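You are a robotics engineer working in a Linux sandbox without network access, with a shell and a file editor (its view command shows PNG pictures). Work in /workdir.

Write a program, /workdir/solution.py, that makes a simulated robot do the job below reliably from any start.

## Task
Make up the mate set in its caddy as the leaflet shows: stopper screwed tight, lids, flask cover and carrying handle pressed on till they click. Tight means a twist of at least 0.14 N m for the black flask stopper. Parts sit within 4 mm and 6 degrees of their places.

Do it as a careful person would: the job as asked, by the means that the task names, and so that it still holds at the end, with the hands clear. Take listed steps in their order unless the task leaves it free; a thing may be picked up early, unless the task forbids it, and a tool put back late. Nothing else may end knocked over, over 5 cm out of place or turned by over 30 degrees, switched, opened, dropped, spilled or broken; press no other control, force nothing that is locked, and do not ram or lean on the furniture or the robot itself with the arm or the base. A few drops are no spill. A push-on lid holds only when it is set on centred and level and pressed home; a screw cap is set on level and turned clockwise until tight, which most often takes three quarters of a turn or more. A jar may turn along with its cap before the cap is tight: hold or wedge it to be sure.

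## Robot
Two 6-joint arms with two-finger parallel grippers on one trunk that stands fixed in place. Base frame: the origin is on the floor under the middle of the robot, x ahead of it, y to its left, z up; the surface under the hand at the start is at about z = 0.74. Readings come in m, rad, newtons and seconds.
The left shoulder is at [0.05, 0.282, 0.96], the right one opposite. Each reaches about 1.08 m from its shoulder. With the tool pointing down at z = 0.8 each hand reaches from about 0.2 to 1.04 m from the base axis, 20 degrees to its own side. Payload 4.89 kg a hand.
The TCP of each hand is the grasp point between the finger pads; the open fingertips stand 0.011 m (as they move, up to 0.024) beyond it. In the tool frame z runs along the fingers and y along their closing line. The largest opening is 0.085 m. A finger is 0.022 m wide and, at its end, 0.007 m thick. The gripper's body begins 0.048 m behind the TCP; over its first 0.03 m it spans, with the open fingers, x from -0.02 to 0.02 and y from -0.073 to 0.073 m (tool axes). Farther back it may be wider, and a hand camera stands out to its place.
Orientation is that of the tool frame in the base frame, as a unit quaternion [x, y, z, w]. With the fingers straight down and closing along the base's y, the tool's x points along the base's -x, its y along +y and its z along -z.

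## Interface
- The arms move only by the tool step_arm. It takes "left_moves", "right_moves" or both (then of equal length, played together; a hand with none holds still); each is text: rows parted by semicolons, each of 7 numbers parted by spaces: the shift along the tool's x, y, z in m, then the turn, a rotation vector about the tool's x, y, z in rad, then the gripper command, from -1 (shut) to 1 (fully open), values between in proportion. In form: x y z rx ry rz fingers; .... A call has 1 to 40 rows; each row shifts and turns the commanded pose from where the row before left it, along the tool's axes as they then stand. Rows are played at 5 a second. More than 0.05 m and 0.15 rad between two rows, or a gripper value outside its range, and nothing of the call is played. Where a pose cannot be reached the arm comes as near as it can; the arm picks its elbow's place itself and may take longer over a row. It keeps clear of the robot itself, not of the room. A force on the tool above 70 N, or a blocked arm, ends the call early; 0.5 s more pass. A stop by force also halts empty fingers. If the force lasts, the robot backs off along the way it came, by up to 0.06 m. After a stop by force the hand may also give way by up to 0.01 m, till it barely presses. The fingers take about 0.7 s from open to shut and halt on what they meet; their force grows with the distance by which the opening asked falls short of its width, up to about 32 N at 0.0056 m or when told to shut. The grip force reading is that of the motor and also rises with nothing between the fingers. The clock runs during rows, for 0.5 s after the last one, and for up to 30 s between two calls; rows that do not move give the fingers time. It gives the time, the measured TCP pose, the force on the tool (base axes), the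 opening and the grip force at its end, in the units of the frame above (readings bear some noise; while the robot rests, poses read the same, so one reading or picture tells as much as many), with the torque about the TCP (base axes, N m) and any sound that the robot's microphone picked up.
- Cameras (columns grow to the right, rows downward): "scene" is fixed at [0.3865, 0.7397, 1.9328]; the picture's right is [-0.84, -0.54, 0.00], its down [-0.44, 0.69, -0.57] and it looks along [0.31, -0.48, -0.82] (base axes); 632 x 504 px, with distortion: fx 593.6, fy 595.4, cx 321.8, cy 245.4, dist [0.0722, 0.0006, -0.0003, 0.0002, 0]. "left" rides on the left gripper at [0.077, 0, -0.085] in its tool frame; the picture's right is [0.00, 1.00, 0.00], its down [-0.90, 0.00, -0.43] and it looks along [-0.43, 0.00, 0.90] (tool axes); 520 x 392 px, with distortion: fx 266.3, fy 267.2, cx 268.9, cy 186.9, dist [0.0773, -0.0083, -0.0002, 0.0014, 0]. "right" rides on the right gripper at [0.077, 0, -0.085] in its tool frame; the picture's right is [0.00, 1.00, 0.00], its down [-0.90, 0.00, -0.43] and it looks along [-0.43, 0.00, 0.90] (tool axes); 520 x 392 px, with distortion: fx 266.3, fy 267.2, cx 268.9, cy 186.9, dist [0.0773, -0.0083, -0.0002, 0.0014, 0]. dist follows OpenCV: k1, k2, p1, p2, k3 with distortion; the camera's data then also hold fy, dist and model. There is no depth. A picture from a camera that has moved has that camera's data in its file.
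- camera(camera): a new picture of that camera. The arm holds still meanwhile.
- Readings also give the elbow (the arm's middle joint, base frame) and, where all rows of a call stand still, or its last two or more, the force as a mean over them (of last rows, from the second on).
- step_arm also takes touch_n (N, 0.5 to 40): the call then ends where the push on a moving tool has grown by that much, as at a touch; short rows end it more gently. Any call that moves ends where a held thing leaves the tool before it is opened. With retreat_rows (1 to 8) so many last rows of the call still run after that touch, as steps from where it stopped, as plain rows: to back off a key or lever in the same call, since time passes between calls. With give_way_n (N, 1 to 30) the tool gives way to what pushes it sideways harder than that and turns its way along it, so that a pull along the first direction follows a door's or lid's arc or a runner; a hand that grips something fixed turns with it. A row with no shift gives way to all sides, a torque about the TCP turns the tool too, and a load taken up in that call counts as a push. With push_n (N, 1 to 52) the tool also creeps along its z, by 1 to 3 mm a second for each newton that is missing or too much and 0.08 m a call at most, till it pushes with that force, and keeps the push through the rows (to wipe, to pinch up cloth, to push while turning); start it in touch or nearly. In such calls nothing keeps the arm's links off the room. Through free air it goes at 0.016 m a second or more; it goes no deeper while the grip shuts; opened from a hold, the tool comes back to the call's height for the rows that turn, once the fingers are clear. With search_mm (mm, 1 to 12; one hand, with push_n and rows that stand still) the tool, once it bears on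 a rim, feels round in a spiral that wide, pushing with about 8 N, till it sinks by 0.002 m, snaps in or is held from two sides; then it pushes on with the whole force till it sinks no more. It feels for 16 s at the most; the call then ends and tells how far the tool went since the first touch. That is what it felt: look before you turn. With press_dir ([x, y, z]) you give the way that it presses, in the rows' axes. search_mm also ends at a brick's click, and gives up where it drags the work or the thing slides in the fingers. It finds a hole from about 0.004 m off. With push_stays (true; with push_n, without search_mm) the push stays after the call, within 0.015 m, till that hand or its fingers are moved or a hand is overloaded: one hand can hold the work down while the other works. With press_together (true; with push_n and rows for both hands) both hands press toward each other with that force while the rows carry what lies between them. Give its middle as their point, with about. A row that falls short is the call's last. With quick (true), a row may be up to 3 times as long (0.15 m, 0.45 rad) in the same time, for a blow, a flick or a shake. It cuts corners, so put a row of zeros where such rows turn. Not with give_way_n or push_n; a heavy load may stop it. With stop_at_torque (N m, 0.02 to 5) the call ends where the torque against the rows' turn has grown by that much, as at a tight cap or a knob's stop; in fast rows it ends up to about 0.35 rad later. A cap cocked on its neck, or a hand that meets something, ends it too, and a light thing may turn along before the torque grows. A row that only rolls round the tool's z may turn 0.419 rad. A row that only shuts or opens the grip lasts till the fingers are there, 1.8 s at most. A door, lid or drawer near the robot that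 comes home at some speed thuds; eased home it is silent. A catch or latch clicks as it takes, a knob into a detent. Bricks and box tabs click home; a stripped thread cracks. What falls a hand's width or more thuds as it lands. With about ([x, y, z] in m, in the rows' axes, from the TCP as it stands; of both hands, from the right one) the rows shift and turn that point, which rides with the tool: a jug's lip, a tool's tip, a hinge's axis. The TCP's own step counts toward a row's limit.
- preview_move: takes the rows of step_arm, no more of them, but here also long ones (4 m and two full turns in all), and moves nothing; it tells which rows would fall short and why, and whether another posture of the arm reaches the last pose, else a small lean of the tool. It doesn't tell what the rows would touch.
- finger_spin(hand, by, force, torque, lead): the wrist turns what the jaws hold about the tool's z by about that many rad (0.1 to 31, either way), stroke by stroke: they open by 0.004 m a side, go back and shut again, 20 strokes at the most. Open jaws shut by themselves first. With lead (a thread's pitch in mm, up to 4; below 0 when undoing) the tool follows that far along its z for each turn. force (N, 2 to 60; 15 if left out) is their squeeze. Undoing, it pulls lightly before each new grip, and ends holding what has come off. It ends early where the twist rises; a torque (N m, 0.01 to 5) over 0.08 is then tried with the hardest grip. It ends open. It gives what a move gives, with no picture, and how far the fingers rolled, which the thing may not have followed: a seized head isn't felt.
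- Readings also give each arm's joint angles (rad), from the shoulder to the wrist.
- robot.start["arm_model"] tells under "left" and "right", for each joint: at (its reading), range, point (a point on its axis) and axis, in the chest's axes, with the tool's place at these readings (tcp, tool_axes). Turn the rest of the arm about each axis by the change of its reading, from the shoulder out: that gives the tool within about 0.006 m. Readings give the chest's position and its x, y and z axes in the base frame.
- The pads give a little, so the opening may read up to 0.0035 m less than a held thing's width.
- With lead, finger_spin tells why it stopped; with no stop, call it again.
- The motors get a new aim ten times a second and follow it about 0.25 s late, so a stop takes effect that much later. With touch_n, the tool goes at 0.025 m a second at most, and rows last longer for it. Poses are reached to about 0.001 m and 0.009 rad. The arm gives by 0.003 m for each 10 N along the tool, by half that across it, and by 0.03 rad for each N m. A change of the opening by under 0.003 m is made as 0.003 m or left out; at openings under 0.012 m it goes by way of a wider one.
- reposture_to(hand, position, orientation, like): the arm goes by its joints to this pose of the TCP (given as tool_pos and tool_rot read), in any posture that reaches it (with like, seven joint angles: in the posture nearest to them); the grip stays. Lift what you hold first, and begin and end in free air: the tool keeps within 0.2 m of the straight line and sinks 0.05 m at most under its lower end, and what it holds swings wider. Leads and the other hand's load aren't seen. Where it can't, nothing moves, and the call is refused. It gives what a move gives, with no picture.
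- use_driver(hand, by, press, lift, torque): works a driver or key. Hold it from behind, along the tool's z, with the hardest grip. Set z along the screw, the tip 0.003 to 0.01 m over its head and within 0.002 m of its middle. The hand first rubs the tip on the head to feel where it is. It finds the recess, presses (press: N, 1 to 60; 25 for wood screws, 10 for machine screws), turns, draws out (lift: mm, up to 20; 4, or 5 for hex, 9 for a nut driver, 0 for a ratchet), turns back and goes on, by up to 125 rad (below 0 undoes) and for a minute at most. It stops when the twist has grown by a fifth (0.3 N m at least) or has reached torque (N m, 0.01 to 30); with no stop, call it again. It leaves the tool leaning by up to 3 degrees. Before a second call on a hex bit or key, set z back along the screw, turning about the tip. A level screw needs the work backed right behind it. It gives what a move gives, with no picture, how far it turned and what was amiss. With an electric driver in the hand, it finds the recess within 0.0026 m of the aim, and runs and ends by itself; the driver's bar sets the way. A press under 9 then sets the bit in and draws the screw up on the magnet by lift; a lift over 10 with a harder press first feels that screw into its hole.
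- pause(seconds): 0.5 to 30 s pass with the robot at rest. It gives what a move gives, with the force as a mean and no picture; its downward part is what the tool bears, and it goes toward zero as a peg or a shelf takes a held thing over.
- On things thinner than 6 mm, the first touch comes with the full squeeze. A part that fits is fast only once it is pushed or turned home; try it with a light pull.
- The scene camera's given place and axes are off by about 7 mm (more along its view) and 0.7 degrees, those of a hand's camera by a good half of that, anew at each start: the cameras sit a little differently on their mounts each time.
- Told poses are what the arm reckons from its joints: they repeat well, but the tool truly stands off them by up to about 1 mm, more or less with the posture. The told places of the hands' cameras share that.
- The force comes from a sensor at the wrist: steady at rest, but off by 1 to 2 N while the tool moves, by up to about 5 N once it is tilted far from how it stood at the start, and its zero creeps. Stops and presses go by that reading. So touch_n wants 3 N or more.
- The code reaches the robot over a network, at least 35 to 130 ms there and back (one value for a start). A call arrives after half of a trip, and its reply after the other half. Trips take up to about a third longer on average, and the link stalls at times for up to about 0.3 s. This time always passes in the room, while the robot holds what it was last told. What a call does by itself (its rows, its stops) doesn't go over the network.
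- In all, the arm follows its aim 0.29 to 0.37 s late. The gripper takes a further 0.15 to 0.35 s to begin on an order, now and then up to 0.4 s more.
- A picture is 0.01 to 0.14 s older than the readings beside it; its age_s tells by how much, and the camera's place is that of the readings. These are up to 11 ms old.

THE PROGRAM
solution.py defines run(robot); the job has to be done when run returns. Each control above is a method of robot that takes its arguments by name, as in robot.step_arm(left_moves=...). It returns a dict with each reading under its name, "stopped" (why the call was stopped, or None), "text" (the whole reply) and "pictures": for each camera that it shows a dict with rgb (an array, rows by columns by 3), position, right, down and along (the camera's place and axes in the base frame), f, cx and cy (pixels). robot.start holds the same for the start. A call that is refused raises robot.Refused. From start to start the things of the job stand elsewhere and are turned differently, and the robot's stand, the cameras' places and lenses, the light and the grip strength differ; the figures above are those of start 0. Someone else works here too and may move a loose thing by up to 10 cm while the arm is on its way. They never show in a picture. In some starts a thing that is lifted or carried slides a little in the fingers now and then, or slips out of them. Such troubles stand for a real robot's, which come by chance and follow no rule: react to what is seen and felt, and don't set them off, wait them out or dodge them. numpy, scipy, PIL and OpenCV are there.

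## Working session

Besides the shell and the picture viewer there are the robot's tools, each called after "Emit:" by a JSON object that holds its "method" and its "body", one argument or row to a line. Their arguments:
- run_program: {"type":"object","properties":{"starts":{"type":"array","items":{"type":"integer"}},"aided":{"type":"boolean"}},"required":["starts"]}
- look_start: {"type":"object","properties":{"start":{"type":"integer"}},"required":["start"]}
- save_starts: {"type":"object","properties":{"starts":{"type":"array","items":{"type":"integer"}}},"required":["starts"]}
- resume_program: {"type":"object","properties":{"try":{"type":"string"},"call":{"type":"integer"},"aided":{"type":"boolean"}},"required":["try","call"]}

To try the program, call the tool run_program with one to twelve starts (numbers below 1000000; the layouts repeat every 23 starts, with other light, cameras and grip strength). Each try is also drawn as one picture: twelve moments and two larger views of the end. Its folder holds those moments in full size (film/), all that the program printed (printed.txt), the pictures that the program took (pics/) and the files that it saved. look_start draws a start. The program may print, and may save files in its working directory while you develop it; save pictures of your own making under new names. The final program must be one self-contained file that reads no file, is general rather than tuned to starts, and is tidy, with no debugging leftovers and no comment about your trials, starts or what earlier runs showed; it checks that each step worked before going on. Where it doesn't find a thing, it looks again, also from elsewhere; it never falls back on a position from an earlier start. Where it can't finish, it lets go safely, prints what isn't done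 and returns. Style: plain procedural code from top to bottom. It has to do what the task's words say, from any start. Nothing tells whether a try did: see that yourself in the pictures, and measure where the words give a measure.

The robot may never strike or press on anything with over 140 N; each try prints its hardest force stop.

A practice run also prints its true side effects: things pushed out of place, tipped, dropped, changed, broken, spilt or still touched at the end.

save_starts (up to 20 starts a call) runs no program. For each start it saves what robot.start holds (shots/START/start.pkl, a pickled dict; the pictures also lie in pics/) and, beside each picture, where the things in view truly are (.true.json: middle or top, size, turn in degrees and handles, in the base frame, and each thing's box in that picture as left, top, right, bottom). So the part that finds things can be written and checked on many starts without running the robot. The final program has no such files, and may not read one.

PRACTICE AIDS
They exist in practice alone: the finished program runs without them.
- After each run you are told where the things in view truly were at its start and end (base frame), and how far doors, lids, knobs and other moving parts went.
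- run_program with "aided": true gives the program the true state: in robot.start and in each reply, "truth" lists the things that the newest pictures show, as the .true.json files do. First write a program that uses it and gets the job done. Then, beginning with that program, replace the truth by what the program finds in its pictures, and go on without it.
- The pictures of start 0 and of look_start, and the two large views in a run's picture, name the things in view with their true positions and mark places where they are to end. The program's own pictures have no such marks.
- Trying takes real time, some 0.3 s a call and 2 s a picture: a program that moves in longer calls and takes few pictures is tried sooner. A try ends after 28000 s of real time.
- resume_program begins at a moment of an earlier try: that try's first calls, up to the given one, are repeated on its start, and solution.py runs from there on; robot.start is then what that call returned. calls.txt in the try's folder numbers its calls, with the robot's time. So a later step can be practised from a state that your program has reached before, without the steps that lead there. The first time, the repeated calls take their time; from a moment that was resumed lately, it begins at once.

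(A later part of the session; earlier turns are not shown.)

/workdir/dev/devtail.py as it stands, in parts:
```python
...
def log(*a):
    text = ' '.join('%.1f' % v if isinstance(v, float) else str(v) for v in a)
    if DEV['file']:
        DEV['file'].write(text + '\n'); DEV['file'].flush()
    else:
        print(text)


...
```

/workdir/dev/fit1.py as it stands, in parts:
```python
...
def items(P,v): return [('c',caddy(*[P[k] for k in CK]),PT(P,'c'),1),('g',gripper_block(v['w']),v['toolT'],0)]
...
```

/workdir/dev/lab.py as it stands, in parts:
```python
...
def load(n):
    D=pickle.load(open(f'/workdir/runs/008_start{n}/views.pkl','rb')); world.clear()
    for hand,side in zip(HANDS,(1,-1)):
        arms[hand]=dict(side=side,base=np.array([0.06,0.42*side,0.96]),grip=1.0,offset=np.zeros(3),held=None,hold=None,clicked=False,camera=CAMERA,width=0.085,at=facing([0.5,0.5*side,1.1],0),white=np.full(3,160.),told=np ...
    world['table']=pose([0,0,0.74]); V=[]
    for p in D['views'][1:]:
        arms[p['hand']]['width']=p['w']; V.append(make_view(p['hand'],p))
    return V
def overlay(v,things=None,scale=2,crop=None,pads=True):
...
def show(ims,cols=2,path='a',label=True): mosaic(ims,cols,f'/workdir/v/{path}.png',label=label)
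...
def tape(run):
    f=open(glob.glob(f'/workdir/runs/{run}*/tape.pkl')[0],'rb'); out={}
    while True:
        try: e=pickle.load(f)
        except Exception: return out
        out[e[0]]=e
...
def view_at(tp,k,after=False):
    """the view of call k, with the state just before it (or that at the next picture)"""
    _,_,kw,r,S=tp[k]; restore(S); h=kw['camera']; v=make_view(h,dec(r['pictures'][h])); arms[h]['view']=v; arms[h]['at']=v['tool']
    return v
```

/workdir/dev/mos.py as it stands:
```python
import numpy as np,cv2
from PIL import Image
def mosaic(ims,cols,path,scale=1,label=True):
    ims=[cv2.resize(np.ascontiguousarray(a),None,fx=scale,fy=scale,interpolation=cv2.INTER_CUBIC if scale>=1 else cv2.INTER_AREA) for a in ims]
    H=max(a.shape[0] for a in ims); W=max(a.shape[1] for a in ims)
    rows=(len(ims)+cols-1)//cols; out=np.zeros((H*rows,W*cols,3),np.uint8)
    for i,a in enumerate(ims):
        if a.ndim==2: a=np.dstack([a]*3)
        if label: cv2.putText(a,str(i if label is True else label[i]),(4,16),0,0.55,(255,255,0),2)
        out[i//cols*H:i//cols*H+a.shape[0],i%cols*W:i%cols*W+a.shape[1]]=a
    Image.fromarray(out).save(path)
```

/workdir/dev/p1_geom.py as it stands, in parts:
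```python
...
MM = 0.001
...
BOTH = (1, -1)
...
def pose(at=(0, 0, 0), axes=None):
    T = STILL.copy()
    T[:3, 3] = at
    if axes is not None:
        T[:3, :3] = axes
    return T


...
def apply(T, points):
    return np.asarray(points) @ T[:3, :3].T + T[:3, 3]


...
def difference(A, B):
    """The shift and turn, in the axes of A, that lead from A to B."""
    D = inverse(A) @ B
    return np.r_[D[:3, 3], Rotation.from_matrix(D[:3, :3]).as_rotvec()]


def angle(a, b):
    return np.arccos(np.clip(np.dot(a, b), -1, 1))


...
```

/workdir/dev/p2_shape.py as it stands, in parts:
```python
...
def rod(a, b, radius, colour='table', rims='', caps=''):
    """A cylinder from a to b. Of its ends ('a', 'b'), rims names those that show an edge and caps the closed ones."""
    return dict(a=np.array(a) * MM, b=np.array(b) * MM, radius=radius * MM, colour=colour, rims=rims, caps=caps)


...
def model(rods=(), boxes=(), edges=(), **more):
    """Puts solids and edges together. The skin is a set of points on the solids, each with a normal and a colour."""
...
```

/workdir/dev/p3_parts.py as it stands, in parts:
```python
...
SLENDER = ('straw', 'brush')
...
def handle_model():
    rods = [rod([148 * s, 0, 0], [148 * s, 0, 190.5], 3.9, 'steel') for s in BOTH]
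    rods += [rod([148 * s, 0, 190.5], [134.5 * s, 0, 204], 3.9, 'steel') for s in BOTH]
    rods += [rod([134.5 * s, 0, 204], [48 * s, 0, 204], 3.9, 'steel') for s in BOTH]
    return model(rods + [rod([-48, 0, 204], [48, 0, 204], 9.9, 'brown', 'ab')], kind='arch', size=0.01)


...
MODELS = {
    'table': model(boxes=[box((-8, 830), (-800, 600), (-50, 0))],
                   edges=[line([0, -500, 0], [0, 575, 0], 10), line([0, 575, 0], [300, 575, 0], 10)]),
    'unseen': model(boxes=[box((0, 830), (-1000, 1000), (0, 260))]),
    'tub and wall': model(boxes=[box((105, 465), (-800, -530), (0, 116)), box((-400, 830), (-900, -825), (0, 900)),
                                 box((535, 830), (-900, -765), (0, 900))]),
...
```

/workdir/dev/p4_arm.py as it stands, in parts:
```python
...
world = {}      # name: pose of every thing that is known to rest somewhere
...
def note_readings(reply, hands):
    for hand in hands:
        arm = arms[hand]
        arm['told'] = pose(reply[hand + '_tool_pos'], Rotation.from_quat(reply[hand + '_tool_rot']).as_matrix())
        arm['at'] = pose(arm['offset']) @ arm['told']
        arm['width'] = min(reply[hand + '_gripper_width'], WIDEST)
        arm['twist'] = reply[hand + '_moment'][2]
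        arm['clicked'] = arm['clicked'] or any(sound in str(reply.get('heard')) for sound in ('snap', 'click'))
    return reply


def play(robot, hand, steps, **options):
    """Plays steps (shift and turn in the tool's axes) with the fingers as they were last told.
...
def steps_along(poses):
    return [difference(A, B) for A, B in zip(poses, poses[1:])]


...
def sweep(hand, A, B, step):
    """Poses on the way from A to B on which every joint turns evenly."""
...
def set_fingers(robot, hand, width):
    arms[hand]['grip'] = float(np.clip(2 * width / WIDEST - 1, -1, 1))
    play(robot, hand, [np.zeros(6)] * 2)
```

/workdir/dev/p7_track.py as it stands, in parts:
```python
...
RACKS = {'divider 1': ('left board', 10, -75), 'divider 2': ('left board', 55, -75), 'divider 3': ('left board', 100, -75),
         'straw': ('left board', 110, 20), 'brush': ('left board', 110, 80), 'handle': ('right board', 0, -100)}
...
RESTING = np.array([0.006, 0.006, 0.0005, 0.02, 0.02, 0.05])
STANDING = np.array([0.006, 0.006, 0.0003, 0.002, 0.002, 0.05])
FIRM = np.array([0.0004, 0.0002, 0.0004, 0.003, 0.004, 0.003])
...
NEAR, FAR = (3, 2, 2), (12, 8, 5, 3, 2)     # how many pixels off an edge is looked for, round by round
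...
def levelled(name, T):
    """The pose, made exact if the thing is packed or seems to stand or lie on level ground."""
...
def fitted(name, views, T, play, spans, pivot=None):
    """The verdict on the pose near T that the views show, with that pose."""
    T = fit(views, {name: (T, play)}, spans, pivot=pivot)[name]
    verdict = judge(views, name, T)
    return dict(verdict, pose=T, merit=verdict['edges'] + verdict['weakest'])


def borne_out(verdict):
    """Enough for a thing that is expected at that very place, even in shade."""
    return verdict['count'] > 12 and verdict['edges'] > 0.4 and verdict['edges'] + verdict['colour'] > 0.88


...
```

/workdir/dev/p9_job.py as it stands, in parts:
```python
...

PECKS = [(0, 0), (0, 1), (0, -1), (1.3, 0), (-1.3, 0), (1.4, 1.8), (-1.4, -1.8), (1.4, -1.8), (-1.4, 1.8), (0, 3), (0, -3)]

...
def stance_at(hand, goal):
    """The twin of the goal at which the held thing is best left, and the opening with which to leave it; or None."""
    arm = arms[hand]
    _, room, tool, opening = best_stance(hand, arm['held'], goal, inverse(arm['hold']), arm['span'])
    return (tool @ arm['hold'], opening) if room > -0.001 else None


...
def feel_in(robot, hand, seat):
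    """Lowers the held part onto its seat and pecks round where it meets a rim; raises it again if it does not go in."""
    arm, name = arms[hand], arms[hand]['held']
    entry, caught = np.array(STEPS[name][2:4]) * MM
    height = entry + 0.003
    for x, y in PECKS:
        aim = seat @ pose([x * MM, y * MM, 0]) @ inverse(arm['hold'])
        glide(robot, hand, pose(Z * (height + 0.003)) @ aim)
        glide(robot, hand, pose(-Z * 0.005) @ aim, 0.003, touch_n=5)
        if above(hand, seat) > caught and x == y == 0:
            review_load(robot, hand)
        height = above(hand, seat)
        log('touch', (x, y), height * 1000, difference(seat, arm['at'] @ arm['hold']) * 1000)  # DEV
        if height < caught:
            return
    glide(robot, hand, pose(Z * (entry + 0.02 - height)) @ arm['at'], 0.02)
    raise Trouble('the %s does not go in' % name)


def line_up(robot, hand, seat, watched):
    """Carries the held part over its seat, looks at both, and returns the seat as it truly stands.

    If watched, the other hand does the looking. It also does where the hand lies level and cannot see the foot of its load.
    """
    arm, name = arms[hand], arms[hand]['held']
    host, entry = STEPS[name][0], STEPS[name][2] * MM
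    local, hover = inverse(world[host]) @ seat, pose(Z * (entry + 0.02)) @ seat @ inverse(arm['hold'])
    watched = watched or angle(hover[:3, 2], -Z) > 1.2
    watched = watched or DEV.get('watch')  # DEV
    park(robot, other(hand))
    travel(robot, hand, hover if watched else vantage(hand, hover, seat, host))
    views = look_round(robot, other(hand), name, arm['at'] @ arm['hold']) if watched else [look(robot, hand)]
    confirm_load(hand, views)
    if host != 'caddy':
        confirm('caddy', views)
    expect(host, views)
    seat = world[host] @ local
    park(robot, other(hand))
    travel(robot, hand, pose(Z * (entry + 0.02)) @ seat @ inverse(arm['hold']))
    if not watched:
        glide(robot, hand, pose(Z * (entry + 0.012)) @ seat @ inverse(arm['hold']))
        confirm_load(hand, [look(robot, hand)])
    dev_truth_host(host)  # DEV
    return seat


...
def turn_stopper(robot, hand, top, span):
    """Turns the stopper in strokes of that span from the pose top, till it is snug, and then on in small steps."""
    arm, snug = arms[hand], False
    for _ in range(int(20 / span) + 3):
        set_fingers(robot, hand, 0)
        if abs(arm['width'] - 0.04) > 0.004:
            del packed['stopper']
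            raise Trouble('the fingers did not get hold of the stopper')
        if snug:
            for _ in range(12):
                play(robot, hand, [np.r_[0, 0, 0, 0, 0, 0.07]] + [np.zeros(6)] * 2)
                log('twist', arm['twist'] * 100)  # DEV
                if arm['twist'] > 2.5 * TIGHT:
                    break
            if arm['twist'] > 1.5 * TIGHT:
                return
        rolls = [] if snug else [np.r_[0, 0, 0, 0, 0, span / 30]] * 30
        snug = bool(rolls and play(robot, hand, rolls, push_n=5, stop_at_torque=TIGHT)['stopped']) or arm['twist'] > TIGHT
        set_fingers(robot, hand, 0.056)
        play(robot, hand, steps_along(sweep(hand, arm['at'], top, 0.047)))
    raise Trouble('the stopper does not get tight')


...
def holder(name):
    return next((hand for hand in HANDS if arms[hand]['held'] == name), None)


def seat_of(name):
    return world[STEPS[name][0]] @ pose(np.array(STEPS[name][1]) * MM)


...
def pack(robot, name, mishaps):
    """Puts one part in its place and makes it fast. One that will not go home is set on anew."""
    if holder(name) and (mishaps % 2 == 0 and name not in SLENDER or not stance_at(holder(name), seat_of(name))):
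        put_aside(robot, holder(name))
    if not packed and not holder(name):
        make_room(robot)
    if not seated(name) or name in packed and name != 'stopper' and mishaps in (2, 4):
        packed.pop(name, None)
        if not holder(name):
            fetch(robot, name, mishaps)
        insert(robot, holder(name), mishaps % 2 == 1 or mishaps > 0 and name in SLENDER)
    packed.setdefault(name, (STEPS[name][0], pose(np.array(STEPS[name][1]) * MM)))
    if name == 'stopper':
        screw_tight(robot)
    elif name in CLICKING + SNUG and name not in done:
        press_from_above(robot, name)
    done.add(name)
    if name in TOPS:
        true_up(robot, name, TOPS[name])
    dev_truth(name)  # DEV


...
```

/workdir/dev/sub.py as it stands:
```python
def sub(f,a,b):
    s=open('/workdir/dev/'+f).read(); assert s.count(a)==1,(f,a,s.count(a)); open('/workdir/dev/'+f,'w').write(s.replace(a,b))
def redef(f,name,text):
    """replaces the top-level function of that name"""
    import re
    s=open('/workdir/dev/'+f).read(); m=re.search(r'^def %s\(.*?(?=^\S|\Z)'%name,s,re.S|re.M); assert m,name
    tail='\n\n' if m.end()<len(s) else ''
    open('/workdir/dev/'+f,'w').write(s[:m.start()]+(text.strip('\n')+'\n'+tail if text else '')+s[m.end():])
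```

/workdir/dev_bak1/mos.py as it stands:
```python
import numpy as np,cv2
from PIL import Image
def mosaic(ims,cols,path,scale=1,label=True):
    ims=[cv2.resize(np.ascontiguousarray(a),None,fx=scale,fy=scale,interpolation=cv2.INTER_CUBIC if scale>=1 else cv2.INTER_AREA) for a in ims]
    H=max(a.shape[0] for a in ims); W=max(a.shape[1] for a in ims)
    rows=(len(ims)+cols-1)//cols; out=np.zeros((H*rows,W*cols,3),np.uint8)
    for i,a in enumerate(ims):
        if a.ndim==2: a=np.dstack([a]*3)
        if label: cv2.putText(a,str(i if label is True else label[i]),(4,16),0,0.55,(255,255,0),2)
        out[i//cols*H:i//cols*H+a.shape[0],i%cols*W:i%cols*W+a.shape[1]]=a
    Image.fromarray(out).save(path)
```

```bash
cd /workdir/dev; cat > x40.py <<'E'
import sys,re,glob,collections
by=collections.defaultdict(list)
for r in sys.argv[1:]:
  for f in sorted(glob.glob('/workdir/runs/%s_*/log.txt'%r)):
    name=None; last=None; prev=''
    for l in open(f):
        m=re.match(r'==== (.*) call',l)
        if m: name=m[1].rstrip(' 123').replace('green ','').replace('red ','')
        if l.startswith('#') and 'touch_n' in l: stop='touch |' in l or 'touch' in l.split('w')[-1]
        m=re.match(r'touch \(.*?\) (\S+)',l)
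        if m: last=(float(m[1]),stop)
        elif last and not l.startswith(('#',' ')): by[name].append('%.1f%s'%(last[0],'' if last[1] else '*')); last=None
for k,a in by.items(): print(k.ljust(8),' '.join(a))
E
python x40.py 022 023; cat > x41.py <<'E'
exec(open('/workdir/dev/lab.py').read())
tp=tape('023_start49')
ims=[]
for k in (447,450,453,455,458,466):
    v=view_at(tp,k); ims.append(overlay(v,{n:T for n,T in {**world,**v['loads']}.items() if n in('handle','caddy')},scale=1.3,pads=False))
show(ims,3)
E
export OMP_NUM_THREADS=1 OPENBLAS_NUM_THREADS=1; python x41.py
```

```text
divider  -0.4 -0.4 -0.2 0.1 0.2 0.1 0.0 0.2 0.2 -0.1 0.2 -0.4 0.5 0.1 0.0 -0.0 0.1 -0.2 -0.5 -0.1 -0.5 0.2 0.6 0.3 -0.5 -0.1 -0.8 -0.7 -0.3 -0.7 0.5 0.6 0.7 0.0 -0.0 0.2 0.3 0.0 -0.2 0.3 0.6 0.9 0.5 0.5 0.8 -0.7 -0.4 -0.9
tin      62.6 61.6 0.7 0.7 0.7 0.9 1.6 0.9 0.8 0.4 0.4 1.7 1.0 1.0 0.5 0.4 1.2 0.8 0.3 0.4 0.2 0.7 1.6 0.8 0.9 0.7 0.8 0.9 1.0 1.4 1.0 0.8 -0.4 1.4
mate     0.0 1.1 0.6 0.6 0.9 0.7 0.7 1.1 -0.1 0.4 0.2 0.6 0.6 1.1 1.4 -0.3
flask    0.2 1.1 0.8 1.4 0.8 0.8 0.4 1.4 0.0 0.0 0.9 0.6 0.7 2.5 1.4 -0.0
stopper  1.0 1.6 2.4 1.2 0.8 1.4 1.6 1.8 0.1 1.2 1.4 2.2 0.1 1.9 1.4 -0.1
pourer   0.5 1.3 7.0 2.2 2.0 2.2 1.7 1.6 0.9 2.6 2.0 1.0 0.4 1.7 1.5 10.3 2.8 8.6 2.0 -0.2 0.2 3.1 0.1 0.0 -0.0 -0.4 -0.2 -0.2 -0.1 -0.3 0.5 -0.9 -0.1 0.9 1.7
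lid      2.3 0.8 2.0 2.0 2.1 1.0 1.1 0.7 2.4 1.2 1.2 1.2 1.8 1.6 1.6 1.8 0.5 0.2 0.6 0.8 1.4 0.9 1.2 1.0 0.3 0.8 1.5 1.7 11.6 1.7 1.4 1.7 0.9
cover    1.1 2.6 1.6 1.5 2.0 2.0 1.9 2.4 1.3 1.9 1.7 2.2 3.2 2.8 2.5 14.9 1.1
straw    50.1 50.0 1.2 50.2 0.4 40.0 50.3 50.8 51.1 51.5 51.1 51.3 51.2 0.2 -0.3 0.2 -0.3 0.2 -0.8 -0.3 -0.1 0.4 0.7 -0.2
brush    -1.4 -0.7 0.8 2.2 0.2 2.1 -0.1 -0.8 0.2 -0.4 -0.4 0.2 0.5 -0.4
handle   0.7 3.2 0.2 -0.0 0.5 4.1 0.4 2.0 -5.0* 0.4 0.7 3.1 -1.1 2.1
```

View /workdir/v/a.png

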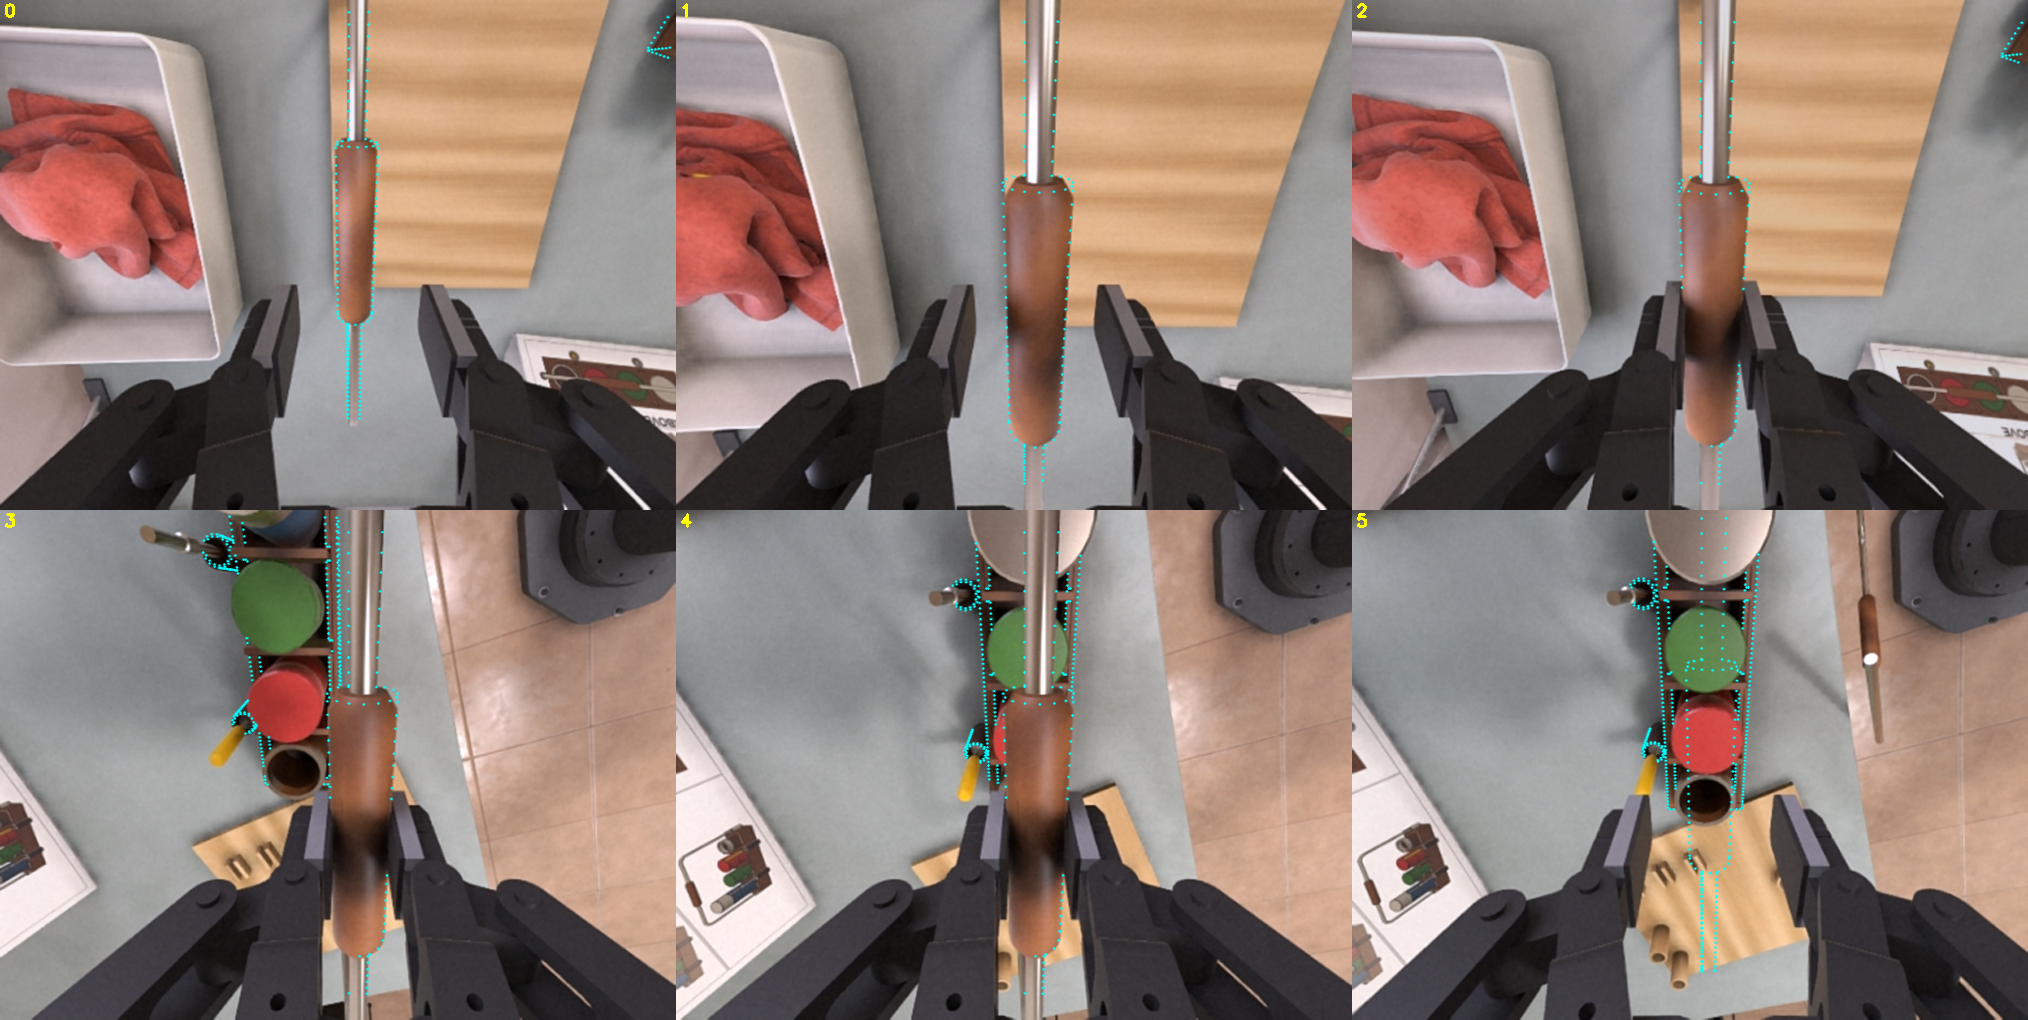

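```bash
cd /workdir/dev; cat > x42.py <<'E'
exec(open('/workdir/dev/lab.py').read())
import sys
for run in sorted(glob.glob('/workdir/runs/02[23]_*')):
  tp=tape(os.path.basename(run))
  print(run[-11:])
  for k,e in tp.items():
    if e[1]=='camera' and any(a['held']=='handle' for a in e[4]['arms'].values()):
        tr=e[3].get('truth'); th=tr['things'] if isinstance(tr,dict) else tr
        a=[a for a in e[4]['arms'].values() if a['held']=='handle'][0]; T=a['at']@a['hold']
        for t in th or ():
            if 'handle' in t['name']:
                c=apply(T,MODELS['handle']['centre']); print('  ',k,e[2]['camera'],t['name'],'est-true (handle axes)',T[:3,:3].T@(c-t['centre'])*1000,'tilt',t['tilt'],'yaw',t['yaw'], 'est tilt %.1f'%np.degrees(angle(T[:3,2],Z)))
E
export OMP_NUM_THREADS=1 OPENBLAS_NUM_THREADS=1; python x42.py
```

```text
022_start23
022_start35
   547 right carrying handle est-true (handle axes) [-3.6 -1.1  4.9] tilt 0 yaw 0.0 est tilt 0.3
   549 right carrying handle est-true (handle axes) [-3.6  0.3  4.5] tilt 0 yaw 99.0 est tilt 0.3
   552 right carrying handle est-true (handle axes) [-3.5 -0.5  3.3] tilt 0 yaw 99.0 est tilt 0.0
022_start44
   524 right carrying handle est-true (handle axes) [-1.6 -0.4  3.5] tilt 0 yaw 0.0 est tilt 1.0
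   526 right carrying handle est-true (handle axes) [-3.8 -1.1  3.3] tilt 1 yaw 98.0 est tilt 0.0
   529 right carrying handle est-true (handle axes) [-1.6 -1.9  3.2] tilt 1 yaw 99.0 est tilt 0.0
022_start45
022_start51
022_start71
022_start75
022_start88
023_start27
023_start30
023_start49
023_start54
023_start55
023_start70
023_start79
023_start80
```

```bash
cd /workdir/dev; sed -n 1,133p p2_shape.py | grep -n -A12 "^def rod\|^def drum"; cat > ed1.py <<'E'
exec(open('/workdir/dev/sub.py').read())
sub('p9_job.py',"PECKS = [(0, 0), (0, 1), (0, -1), (1.3, 0), (-1.3, 0), (1.4, 1.8), (-1.4, -1.8), (1.4, -1.8), (-1.4, 1.8), (0, 3), (0, -3)]",
"PECKS = [(0, 0), (0, 1), (0, -1), (1.3, 0), (-1.3, 0), (1.4, 1.8), (-1.4, -1.8), (1.4, -1.8), (-1.4, 1.8), (2.8, 0), (-2.8, 0),\n         (0, 3), (0, -3)]")
sub('p9_job.py','''    """Lowers the held part onto its seat and pecks round where it meets a rim; raises it again if it does not go in."""''',
'''    """Lowers the held part onto its seat and pecks round where it meets a rim.

    If it does not go in, or meets nothing where its seat should be, it is raised again.
    """''')
sub('p9_job.py','''        if height < caught:
            return
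''','''        if height < -0.004:
            break
        if height < caught:
            return
''')
sub('p9_job.py','''    If watched, the other hand does the looking. It also does where the hand lies level and cannot see the foot of its load.
''','''    If watched, the other hand does the looking. It also does where the hand cannot see the foot of its load.
''')
sub('p9_job.py',"watched = watched or angle(hover[:3, 2], -Z) > 1.2","watched = watched or name == 'handle' or angle(hover[:3, 2], -Z) > 1.2")
sub('p9_job.py',"if holder(name) and (mishaps % 2 == 0 and name not in SLENDER or not stance_at(holder(name), seat_of(name))):","if holder(name) and (mishaps % 2 == 0 and name not in RACKS or not stance_at(holder(name), seat_of(name))):")
sub('p9_job.py',"mishaps % 2 == 1 or mishaps > 0 and name in SLENDER)","mishaps % 2 == 1 or mishaps > 0 and name in RACKS)")
sub('p7_track.py',"STANDING = np.array([0.006, 0.006, 0.0003, 0.002, 0.002, 0.05])","STANDING = np.array([0.006, 0.006, 0.0003, 0.0007, 0.0007, 0.05])")
sub('p7_track.py',"return verdict['count'] > 12 and verdict['edges'] > 0.4 and verdict['edges'] + verdict['colour'] > 0.88","return verdict['count'] > 7 and verdict['edges'] > 0.4 and verdict['edges'] + verdict['colour'] > 0.88")
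sub('p4_arm.py',"        arm['twist'] = reply[hand + '_moment'][2]\n","        arm['force'], arm['twist'] = np.array(reply[hand + '_force']), reply[hand + '_moment'][2]\n")
sub('p9_job.py','''    """Turns the stopper in strokes of that span from the pose top, till it is snug, and then on in small steps."""''',
'''    """Turns the stopper in strokes of that span from the pose top, till it is snug, and then on in small steps.

    From stroke to stroke the hand yields to what pushes it sideways, and so finds the stopper's axis.
    """''')
sub('p9_job.py','''        set_fingers(robot, hand, 0.056)
        play(robot, hand, steps_along(sweep(hand, arm['at'], top, 0.047)))''','''        top = pose(arm['force'] * [0.2 * MM, 0.2 * MM, 0]) @ top
        set_fingers(robot, hand, 0.056)
        play(robot, hand, steps_along(sweep(hand, arm['at'], top, 0.047)))''')
sub('p3_parts.py',"""    rods += [rod([134.5 * s, 0, 204], [48 * s, 0, 204], 3.9, 'steel') for s in BOTH]
    return model(rods + [rod([-48, 0, 204], [48, 0, 204], 9.9, 'brown', 'ab')], kind='arch', size=0.01)""",
"""    rods += [rod([134.5 * s, 0, 204], [50 * s, 0, 204], 3.9, 'steel') for s in BOTH]
    rods += [rod([46 * s, 0, 204], [50 * s, 0, 204], 7.3, 'brown', 'b') for s in BOTH]
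    return model(rods + [rod([-46, 0, 204], [46, 0, 204], 9.9, 'brown')], kind='arch', size=0.01)""")
E
python ed1.py; cat > x41.py <<'E'
exec(open('/workdir/dev/lab.py').read())
ims=[]
for run,ks in (('023_start49',(447,450)),):
  tp=tape(run)
  V=[view_at(tp,k) for k in ks]
  T=levelled('handle',world['handle'])
  r=fitted('handle',V,T,STANDING,NEAR); print(difference(T,r['pose'])*1000,r['edges'],r['count'])
  for v in V: ims.append(overlay(v,{'handle':r['pose']},scale=3,pads=False,crop=(200,60,360,392)))
show(ims,4)
E
export OMP_NUM_THREADS=1 OPENBLAS_NUM_THREADS=1; python x41.py
```

```text
8:def rod(a, b, radius, colour='table', rims='', caps=''):
9-    """A cylinder from a to b. Of its ends ('a', 'b'), rims names those that show an edge and caps the closed ones."""
10-    return dict(a=np.array(a) * MM, b=np.array(b) * MM, radius=radius * MM, colour=colour, rims=rims, caps=caps)
11-
12-
13:def drum(low, high, radius, colour='table', rims='ab', caps='', x=0, y=0):
14-    return rod([x, y, low], [x, y, high], radius, colour, rims, caps)
15-
16-
17-def box(xs, ys, zs, colour='table'):
18-    low, high = np.sort(np.array([xs, ys, zs]) * MM, axis=1).T
19-    return dict(middle=(low + high) / 2, half=(high - low) / 2, colour=colour)
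20-
21-
22-def spread(a, b, step):
23-    count = max(1, int(round(np.linalg.norm(b - a) / step)))
24-    return a + np.outer((np.arange(count) + 0.5) / count, b - a)
25-
[ 0.4  0.2  0.1  0.  -0.  -2. ] 0.7898047860886328 221
```

View /workdir/v/a.png

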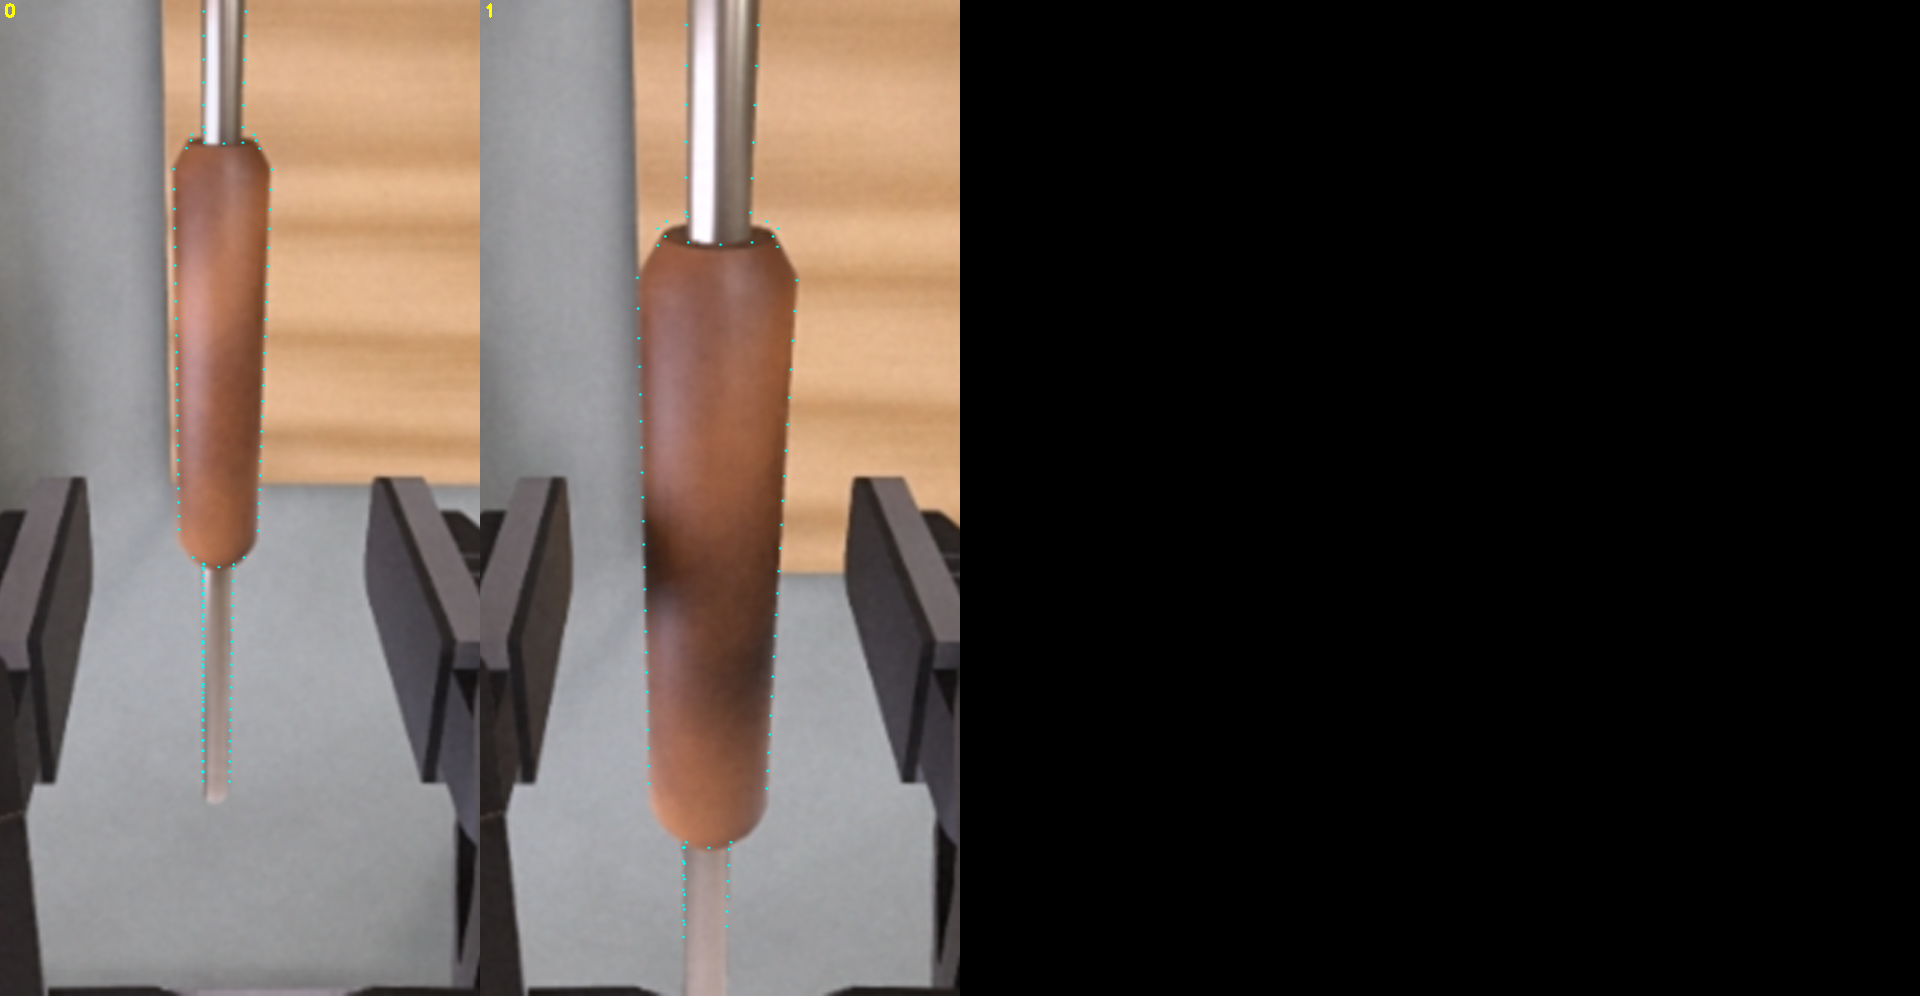

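```bash
cd /workdir/dev; grep -n -A75 "==== green tin" ../runs/023_start80/log.txt | cut -c1-170 | grep -v "pic " | head -90; grep "green tin" ../runs/023_start80/log.txt | head -3
```

```text
165:==== green tin call 130 t 300
169-  inspect green tin [-0.1 -1.8 -0. ] [-0.  -0.  -0.6] n250 e38 w40 c97
170-     rest green tin [1080.7 -171.3  767.6] est-true [ 4.7 -1.3 -1.4] T90/90
171-plan green tin right pitch 140 lean 52/52 roll 5/-67 open 79/79 room 1.8/7.4 to [850.  107.  767.6]
173-  near green tin [0.4 1.  0.1] [0. 0. 2.] n55 e47 w49 c96
174-#143 t332 step r {'touch_n': 6} F [-1.3  0.1  1.1] M [-2. -2.  4.] w79.1 
176-  near green tin [ 0.1 -0.   0.1] [0.  0.  0.2] n96 e39 w44 c97
177-TROUBLE the fingers did not get hold of the green tin
190-  near left board [-0.4  0.2  0.1] [-0.3 -0.2 -0. ] n838 e77 w73 c88
191-  near right board [ 0.3 -0.8  0.7] [0.8 0.2 0.1] n684 e76 w66 c89
192-  near caddy [ 0.6 -0.1 -0.5] [-0.  -0.  -0.1] n1286 e51 w42 c76
193-  near handle [ 0.5 -0.1  0. ] [-0.  -0.2  0. ] n787 e68 w51 c74
194-  packed divider 1 [0. 0. 0.] [0. 0. 0.] n214 e63 w58 c83
195-  packed divider 2 [0. 0. 0.] [0. 0. 0.] n202 e42 w26 c85
196-  packed divider 3 [0. 0. 0.] [0. 0. 0.] n212 e35 w25 c80
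197-  near straw [-0.4  0.   0.1] [-0.  0. -0.] n156 e75 w69 c50
198-  near brush [-0.4 -0.1  0. ] [-0.  -0.   0.1] n173 e72 w58 c84
199-  near flask [ 0.3 -0.2 -0.2] [-0. -0. -0.] n287 e58 w45 c92
200-  near mate [-0.3  0.  -0.1] [-0.   0.1 -0.1] n415 e77 w73 c82
201-  near green tin [-0.6  0.6 -0.1] [-0.  -0.  -1.7] n222 e59 w55 c97
202-  near red tin [-0.1 -0.  -0. ] [ 0.  -0.   0.1] n410 e59 w52 c62
203-  near green lid [ 0.1 -0.5  0.1] [-0.1  0.4 -0.2] n221 e52 w52 c96
204-  near red lid [ 0.7 -0.3 -0.1] [ 0.   0.  -0.1] n196 e60 w56 c98
205-  near stopper [-0.2 -0.   0.1] [ 0. -0.  0.] n188 e77 w75 c92
206-  near pourer 1 [-0.  -1.1 -0. ] [-0. -0. -0.] n206 e76 w71 c95
207-  near pourer 2 [ 0.  -0.1  0. ] [-0.1 -0.2  0.1] n226 e60 w54 c82
208-  near cover [-0.3  0.1 -0.2] [-0.2  0.1 -0.5] n228 e67 w63 c78
209-mount left [-5.7  0.7  1.8 -2.8  3.6 -1.8]
210-mount right [-1.1 -1.7  2.  -0.4 -0.3  0.1]
211-  left board [819.1 354.9 763.2] y0 T0 n837 e77 w73 c88
212-  right board [ 835.2 -265.3  760.4] y-4 T1 n684 e76 w66 c89
213-  leaflet [1168.2  148.1  859.6] y2 T30 n0 e0 w50 c50
214-  caddy [732.4  48.  767.5] y-81 T0 n1288 e51 w42 c76
215-  handle [ 828.9 -364.7  864.1] y-4 T1 n787 e68 w51 c74
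216-  divider 1 [731.9 117.  780.5] y-82 T0 n214 e63 w58 c83
217-  divider 2 [742.5  49.7 780.5] y-81 T0 n202 e42 w26 c85
218-  divider 3 [753.2 -17.8 780.6] y-81 T0 n212 e35 w25 c80
219-  straw [929.3 375.2 824.7] y2 T0 n156 e75 w69 c50
220-  brush [929.2 435.1 811.9] y4 T0 n173 e72 w58 c84
221-  flask [756.4 566.2 767.4] y-84 T90 n287 e58 w45 c92
222-  mate [704.8 271.6 789.9] y-1 T0 n415 e77 w73 c82
223-  green tin [1080.5 -169.7  767.5] y-11 T90 n222 e59 w55 c97
224-  red tin [ 914.1 -290.1  790.3] y-169 T0 n410 e59 w52 c62
225-  green lid [ 702.3 -158.   769.7] y-5 T1 n221 e52 w52 c96
226-  red lid [ 730.8 -266.9  770.3] y103 T0 n196 e60 w56 c98
227-  stopper [865.5 404.8 764.2] y-0 T0 n188 e77 w75 c92
228-  pourer 1 [ 835.3 -231.2  765.5] y-19 T0 n206 e76 w71 c95
229-  pourer 2 [1003.7 -258.1  762.4] y-36 T28 n226 e60 w54 c82
230-  cover [666.1 470.9 765. ] y162 T14 n228 e67 w63 c78
231:==== green tin call 174 t 411
235-  inspect green tin [-0.  -1.7 -0. ] [ 0.   0.  -0.3] n255 e41 w40 c97
236-     rest green tin [1080.5 -171.3  767.6] est-true [ 4.5 -1.3 -1.4] T90/90
237-TROUBLE there is no way to grip the green tin
251-  near left board [ 0.2 -0.6  0.1] [0.3 0.4 0. ] n653 e80 w76 c84
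252-  near right board [-0.4  0.7 -0.8] [-0.3 -0.4 -0.1] n535 e76 w74 c90
253-  near caddy [-0.2  0.  -0.4] [0.1 0.  0.1] n1282 e53 w49 c86
254-  near handle [ 1.1  1.1 -0.7] [ 0.5 -0.4  0.1] n322 e62 w51 c71
255-  packed divider 1 [0. 0. 0.] [0. 0. 0.] n182 e50 w37 c87
256-  packed divider 2 [0. 0. 0.] [0. 0. 0.] n195 e48 w45 c91
257-  packed divider 3 [0. 0. 0.] [0. 0. 0.] n179 e57 w54 c90
258-  near straw [0.1 0.2 0. ] [ 0. -0. -0.] n170 e77 w70 c55
259-  near brush [ 0.4 -0.3  0. ] [-0. -0.  0.] n179 e69 w66 c82
260-  near flask [-0.4 -0.7 -0.1] [ 0.  -0.  -0.3] n154 e62 w49 c94
261-  near mate [-0.1  0.3  0.1] [-0.1  0.3  0.1] n453 e70 w66 c80
262-  near green tin [-0.3  2.6  0. ] [-0.  -0.   0.8] n278 e46 w38 c93
263-  near red tin [-1.7  0.1 -0.1] [-0.   0.   0.3] n275 e57 w56 c81
264-  near green lid [-0.4  1.3 -0.2] [ 0.7 -0.4  0.1] n247 e46 w43 c97
265-  near red lid [-0.7  0.9  0. ] [-0. -0. -0.] n156 e57 w54 c94
266-  near stopper [-0.  -0.3  0. ] [ 0. -0.  0.] n211 e70 w67 c83
267-  near pourer 1 [0.4 0.2 0. ] [-0.  -0.  -0.1] n238 e59 w62 c93
268-  near pourer 2 [-1.9  0.4 -0.4] [-0.4 -0.8  1.4] n169 e59 w57 c78
269-  near cover [-0.3  0.3  0.1] [0.3 0.2 0.2] n170 e74 w68 c80
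270-mount left [-5.7  0.7  1.8 -2.8  3.6 -1.8]
271-mount right [-1.1 -1.7  2.  -0.4 -0.3  0.1]
272-  left board [819.3 354.4 763.2] y0 T0 n653 e80 w76 c84
273-  right board [ 834.8 -264.6  759.5] y-4 T1 n536 e76 w74 c89
274-  leaflet [1168.2  148.1  859.6] y2 T30 n222 e37 w28 c76
275-  caddy [732.1  48.  767.6] y-81 T0 n1281 e53 w49 c86
276-  handle [ 830.1 -363.5  863.4] y-4 T1 n446 e54 w46 c72
277-  divider 1 [731.5 116.9 780.7] y-81 T0 n182 e50 w37 c87
278-  divider 2 [742.2  49.7 780.6] y-81 T0 n195 e48 w45 c91
279-  divider 3 [753.1 -17.7 780.5] y-81 T0 n179 e57 w54 c90
280-  straw [929.4 375.4 824.7] y2 T0 n170 e77 w70 c55
281-  brush [929.6 434.8 812. ] y4 T0 n179 e69 w66 c82
282-  flask [756.  565.5 767.5] y85 T90 n154 e62 w49 c94
283-  mate [704.7 272.  790.1] y-1 T0 n453 e70 w66 c80
284-  green tin [1080.2 -168.7  767.6] y-13 T90 n278 e46 w38 c93
285-  red tin [ 912.3 -289.9  789.5] y-169 T0 n275 e57 w56 c81
286-  green lid [ 701.9 -156.8  769.5] y-5 T1 n247 e46 w43 c97
287-  red lid [ 730.1 -266.   769.6] y103 T0 n156 e57 w54 c94
  green tin [1080.8 -169.5  767.5] y-10 T90 n228 e60 w55 c97
==== green tin call 130 t 300
  inspect green tin [-0.1 -1.8 -0. ] [-0.  -0.  -0.6] n250 e38 w40 c97
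```

```bash
cd /workdir/dev; cat > x43.py <<'E'
exec(open('/workdir/dev/lab.py').read())
tp=tape('023_start80')
ks=[k for k,e in tp.items() if e[1]=='camera' and 130<k<146]; print(ks)
V=[view_at(tp,k) for k in ks]
T=world['green tin']
print(T[:3,2]*100, T[:3,3]*1000)
ims=[overlay(v,{'green tin':T},scale=3,pads=False,crop='auto') for v in V]
show(ims,3)
E
export OMP_NUM_THREADS=1 OPENBLAS_NUM_THREADS=1; python x43.py
```

```text
[134, 136, 138, 141, 144]
[ 99.  -14.4  -0. ] [1043.5 -164.8  767.7]
```

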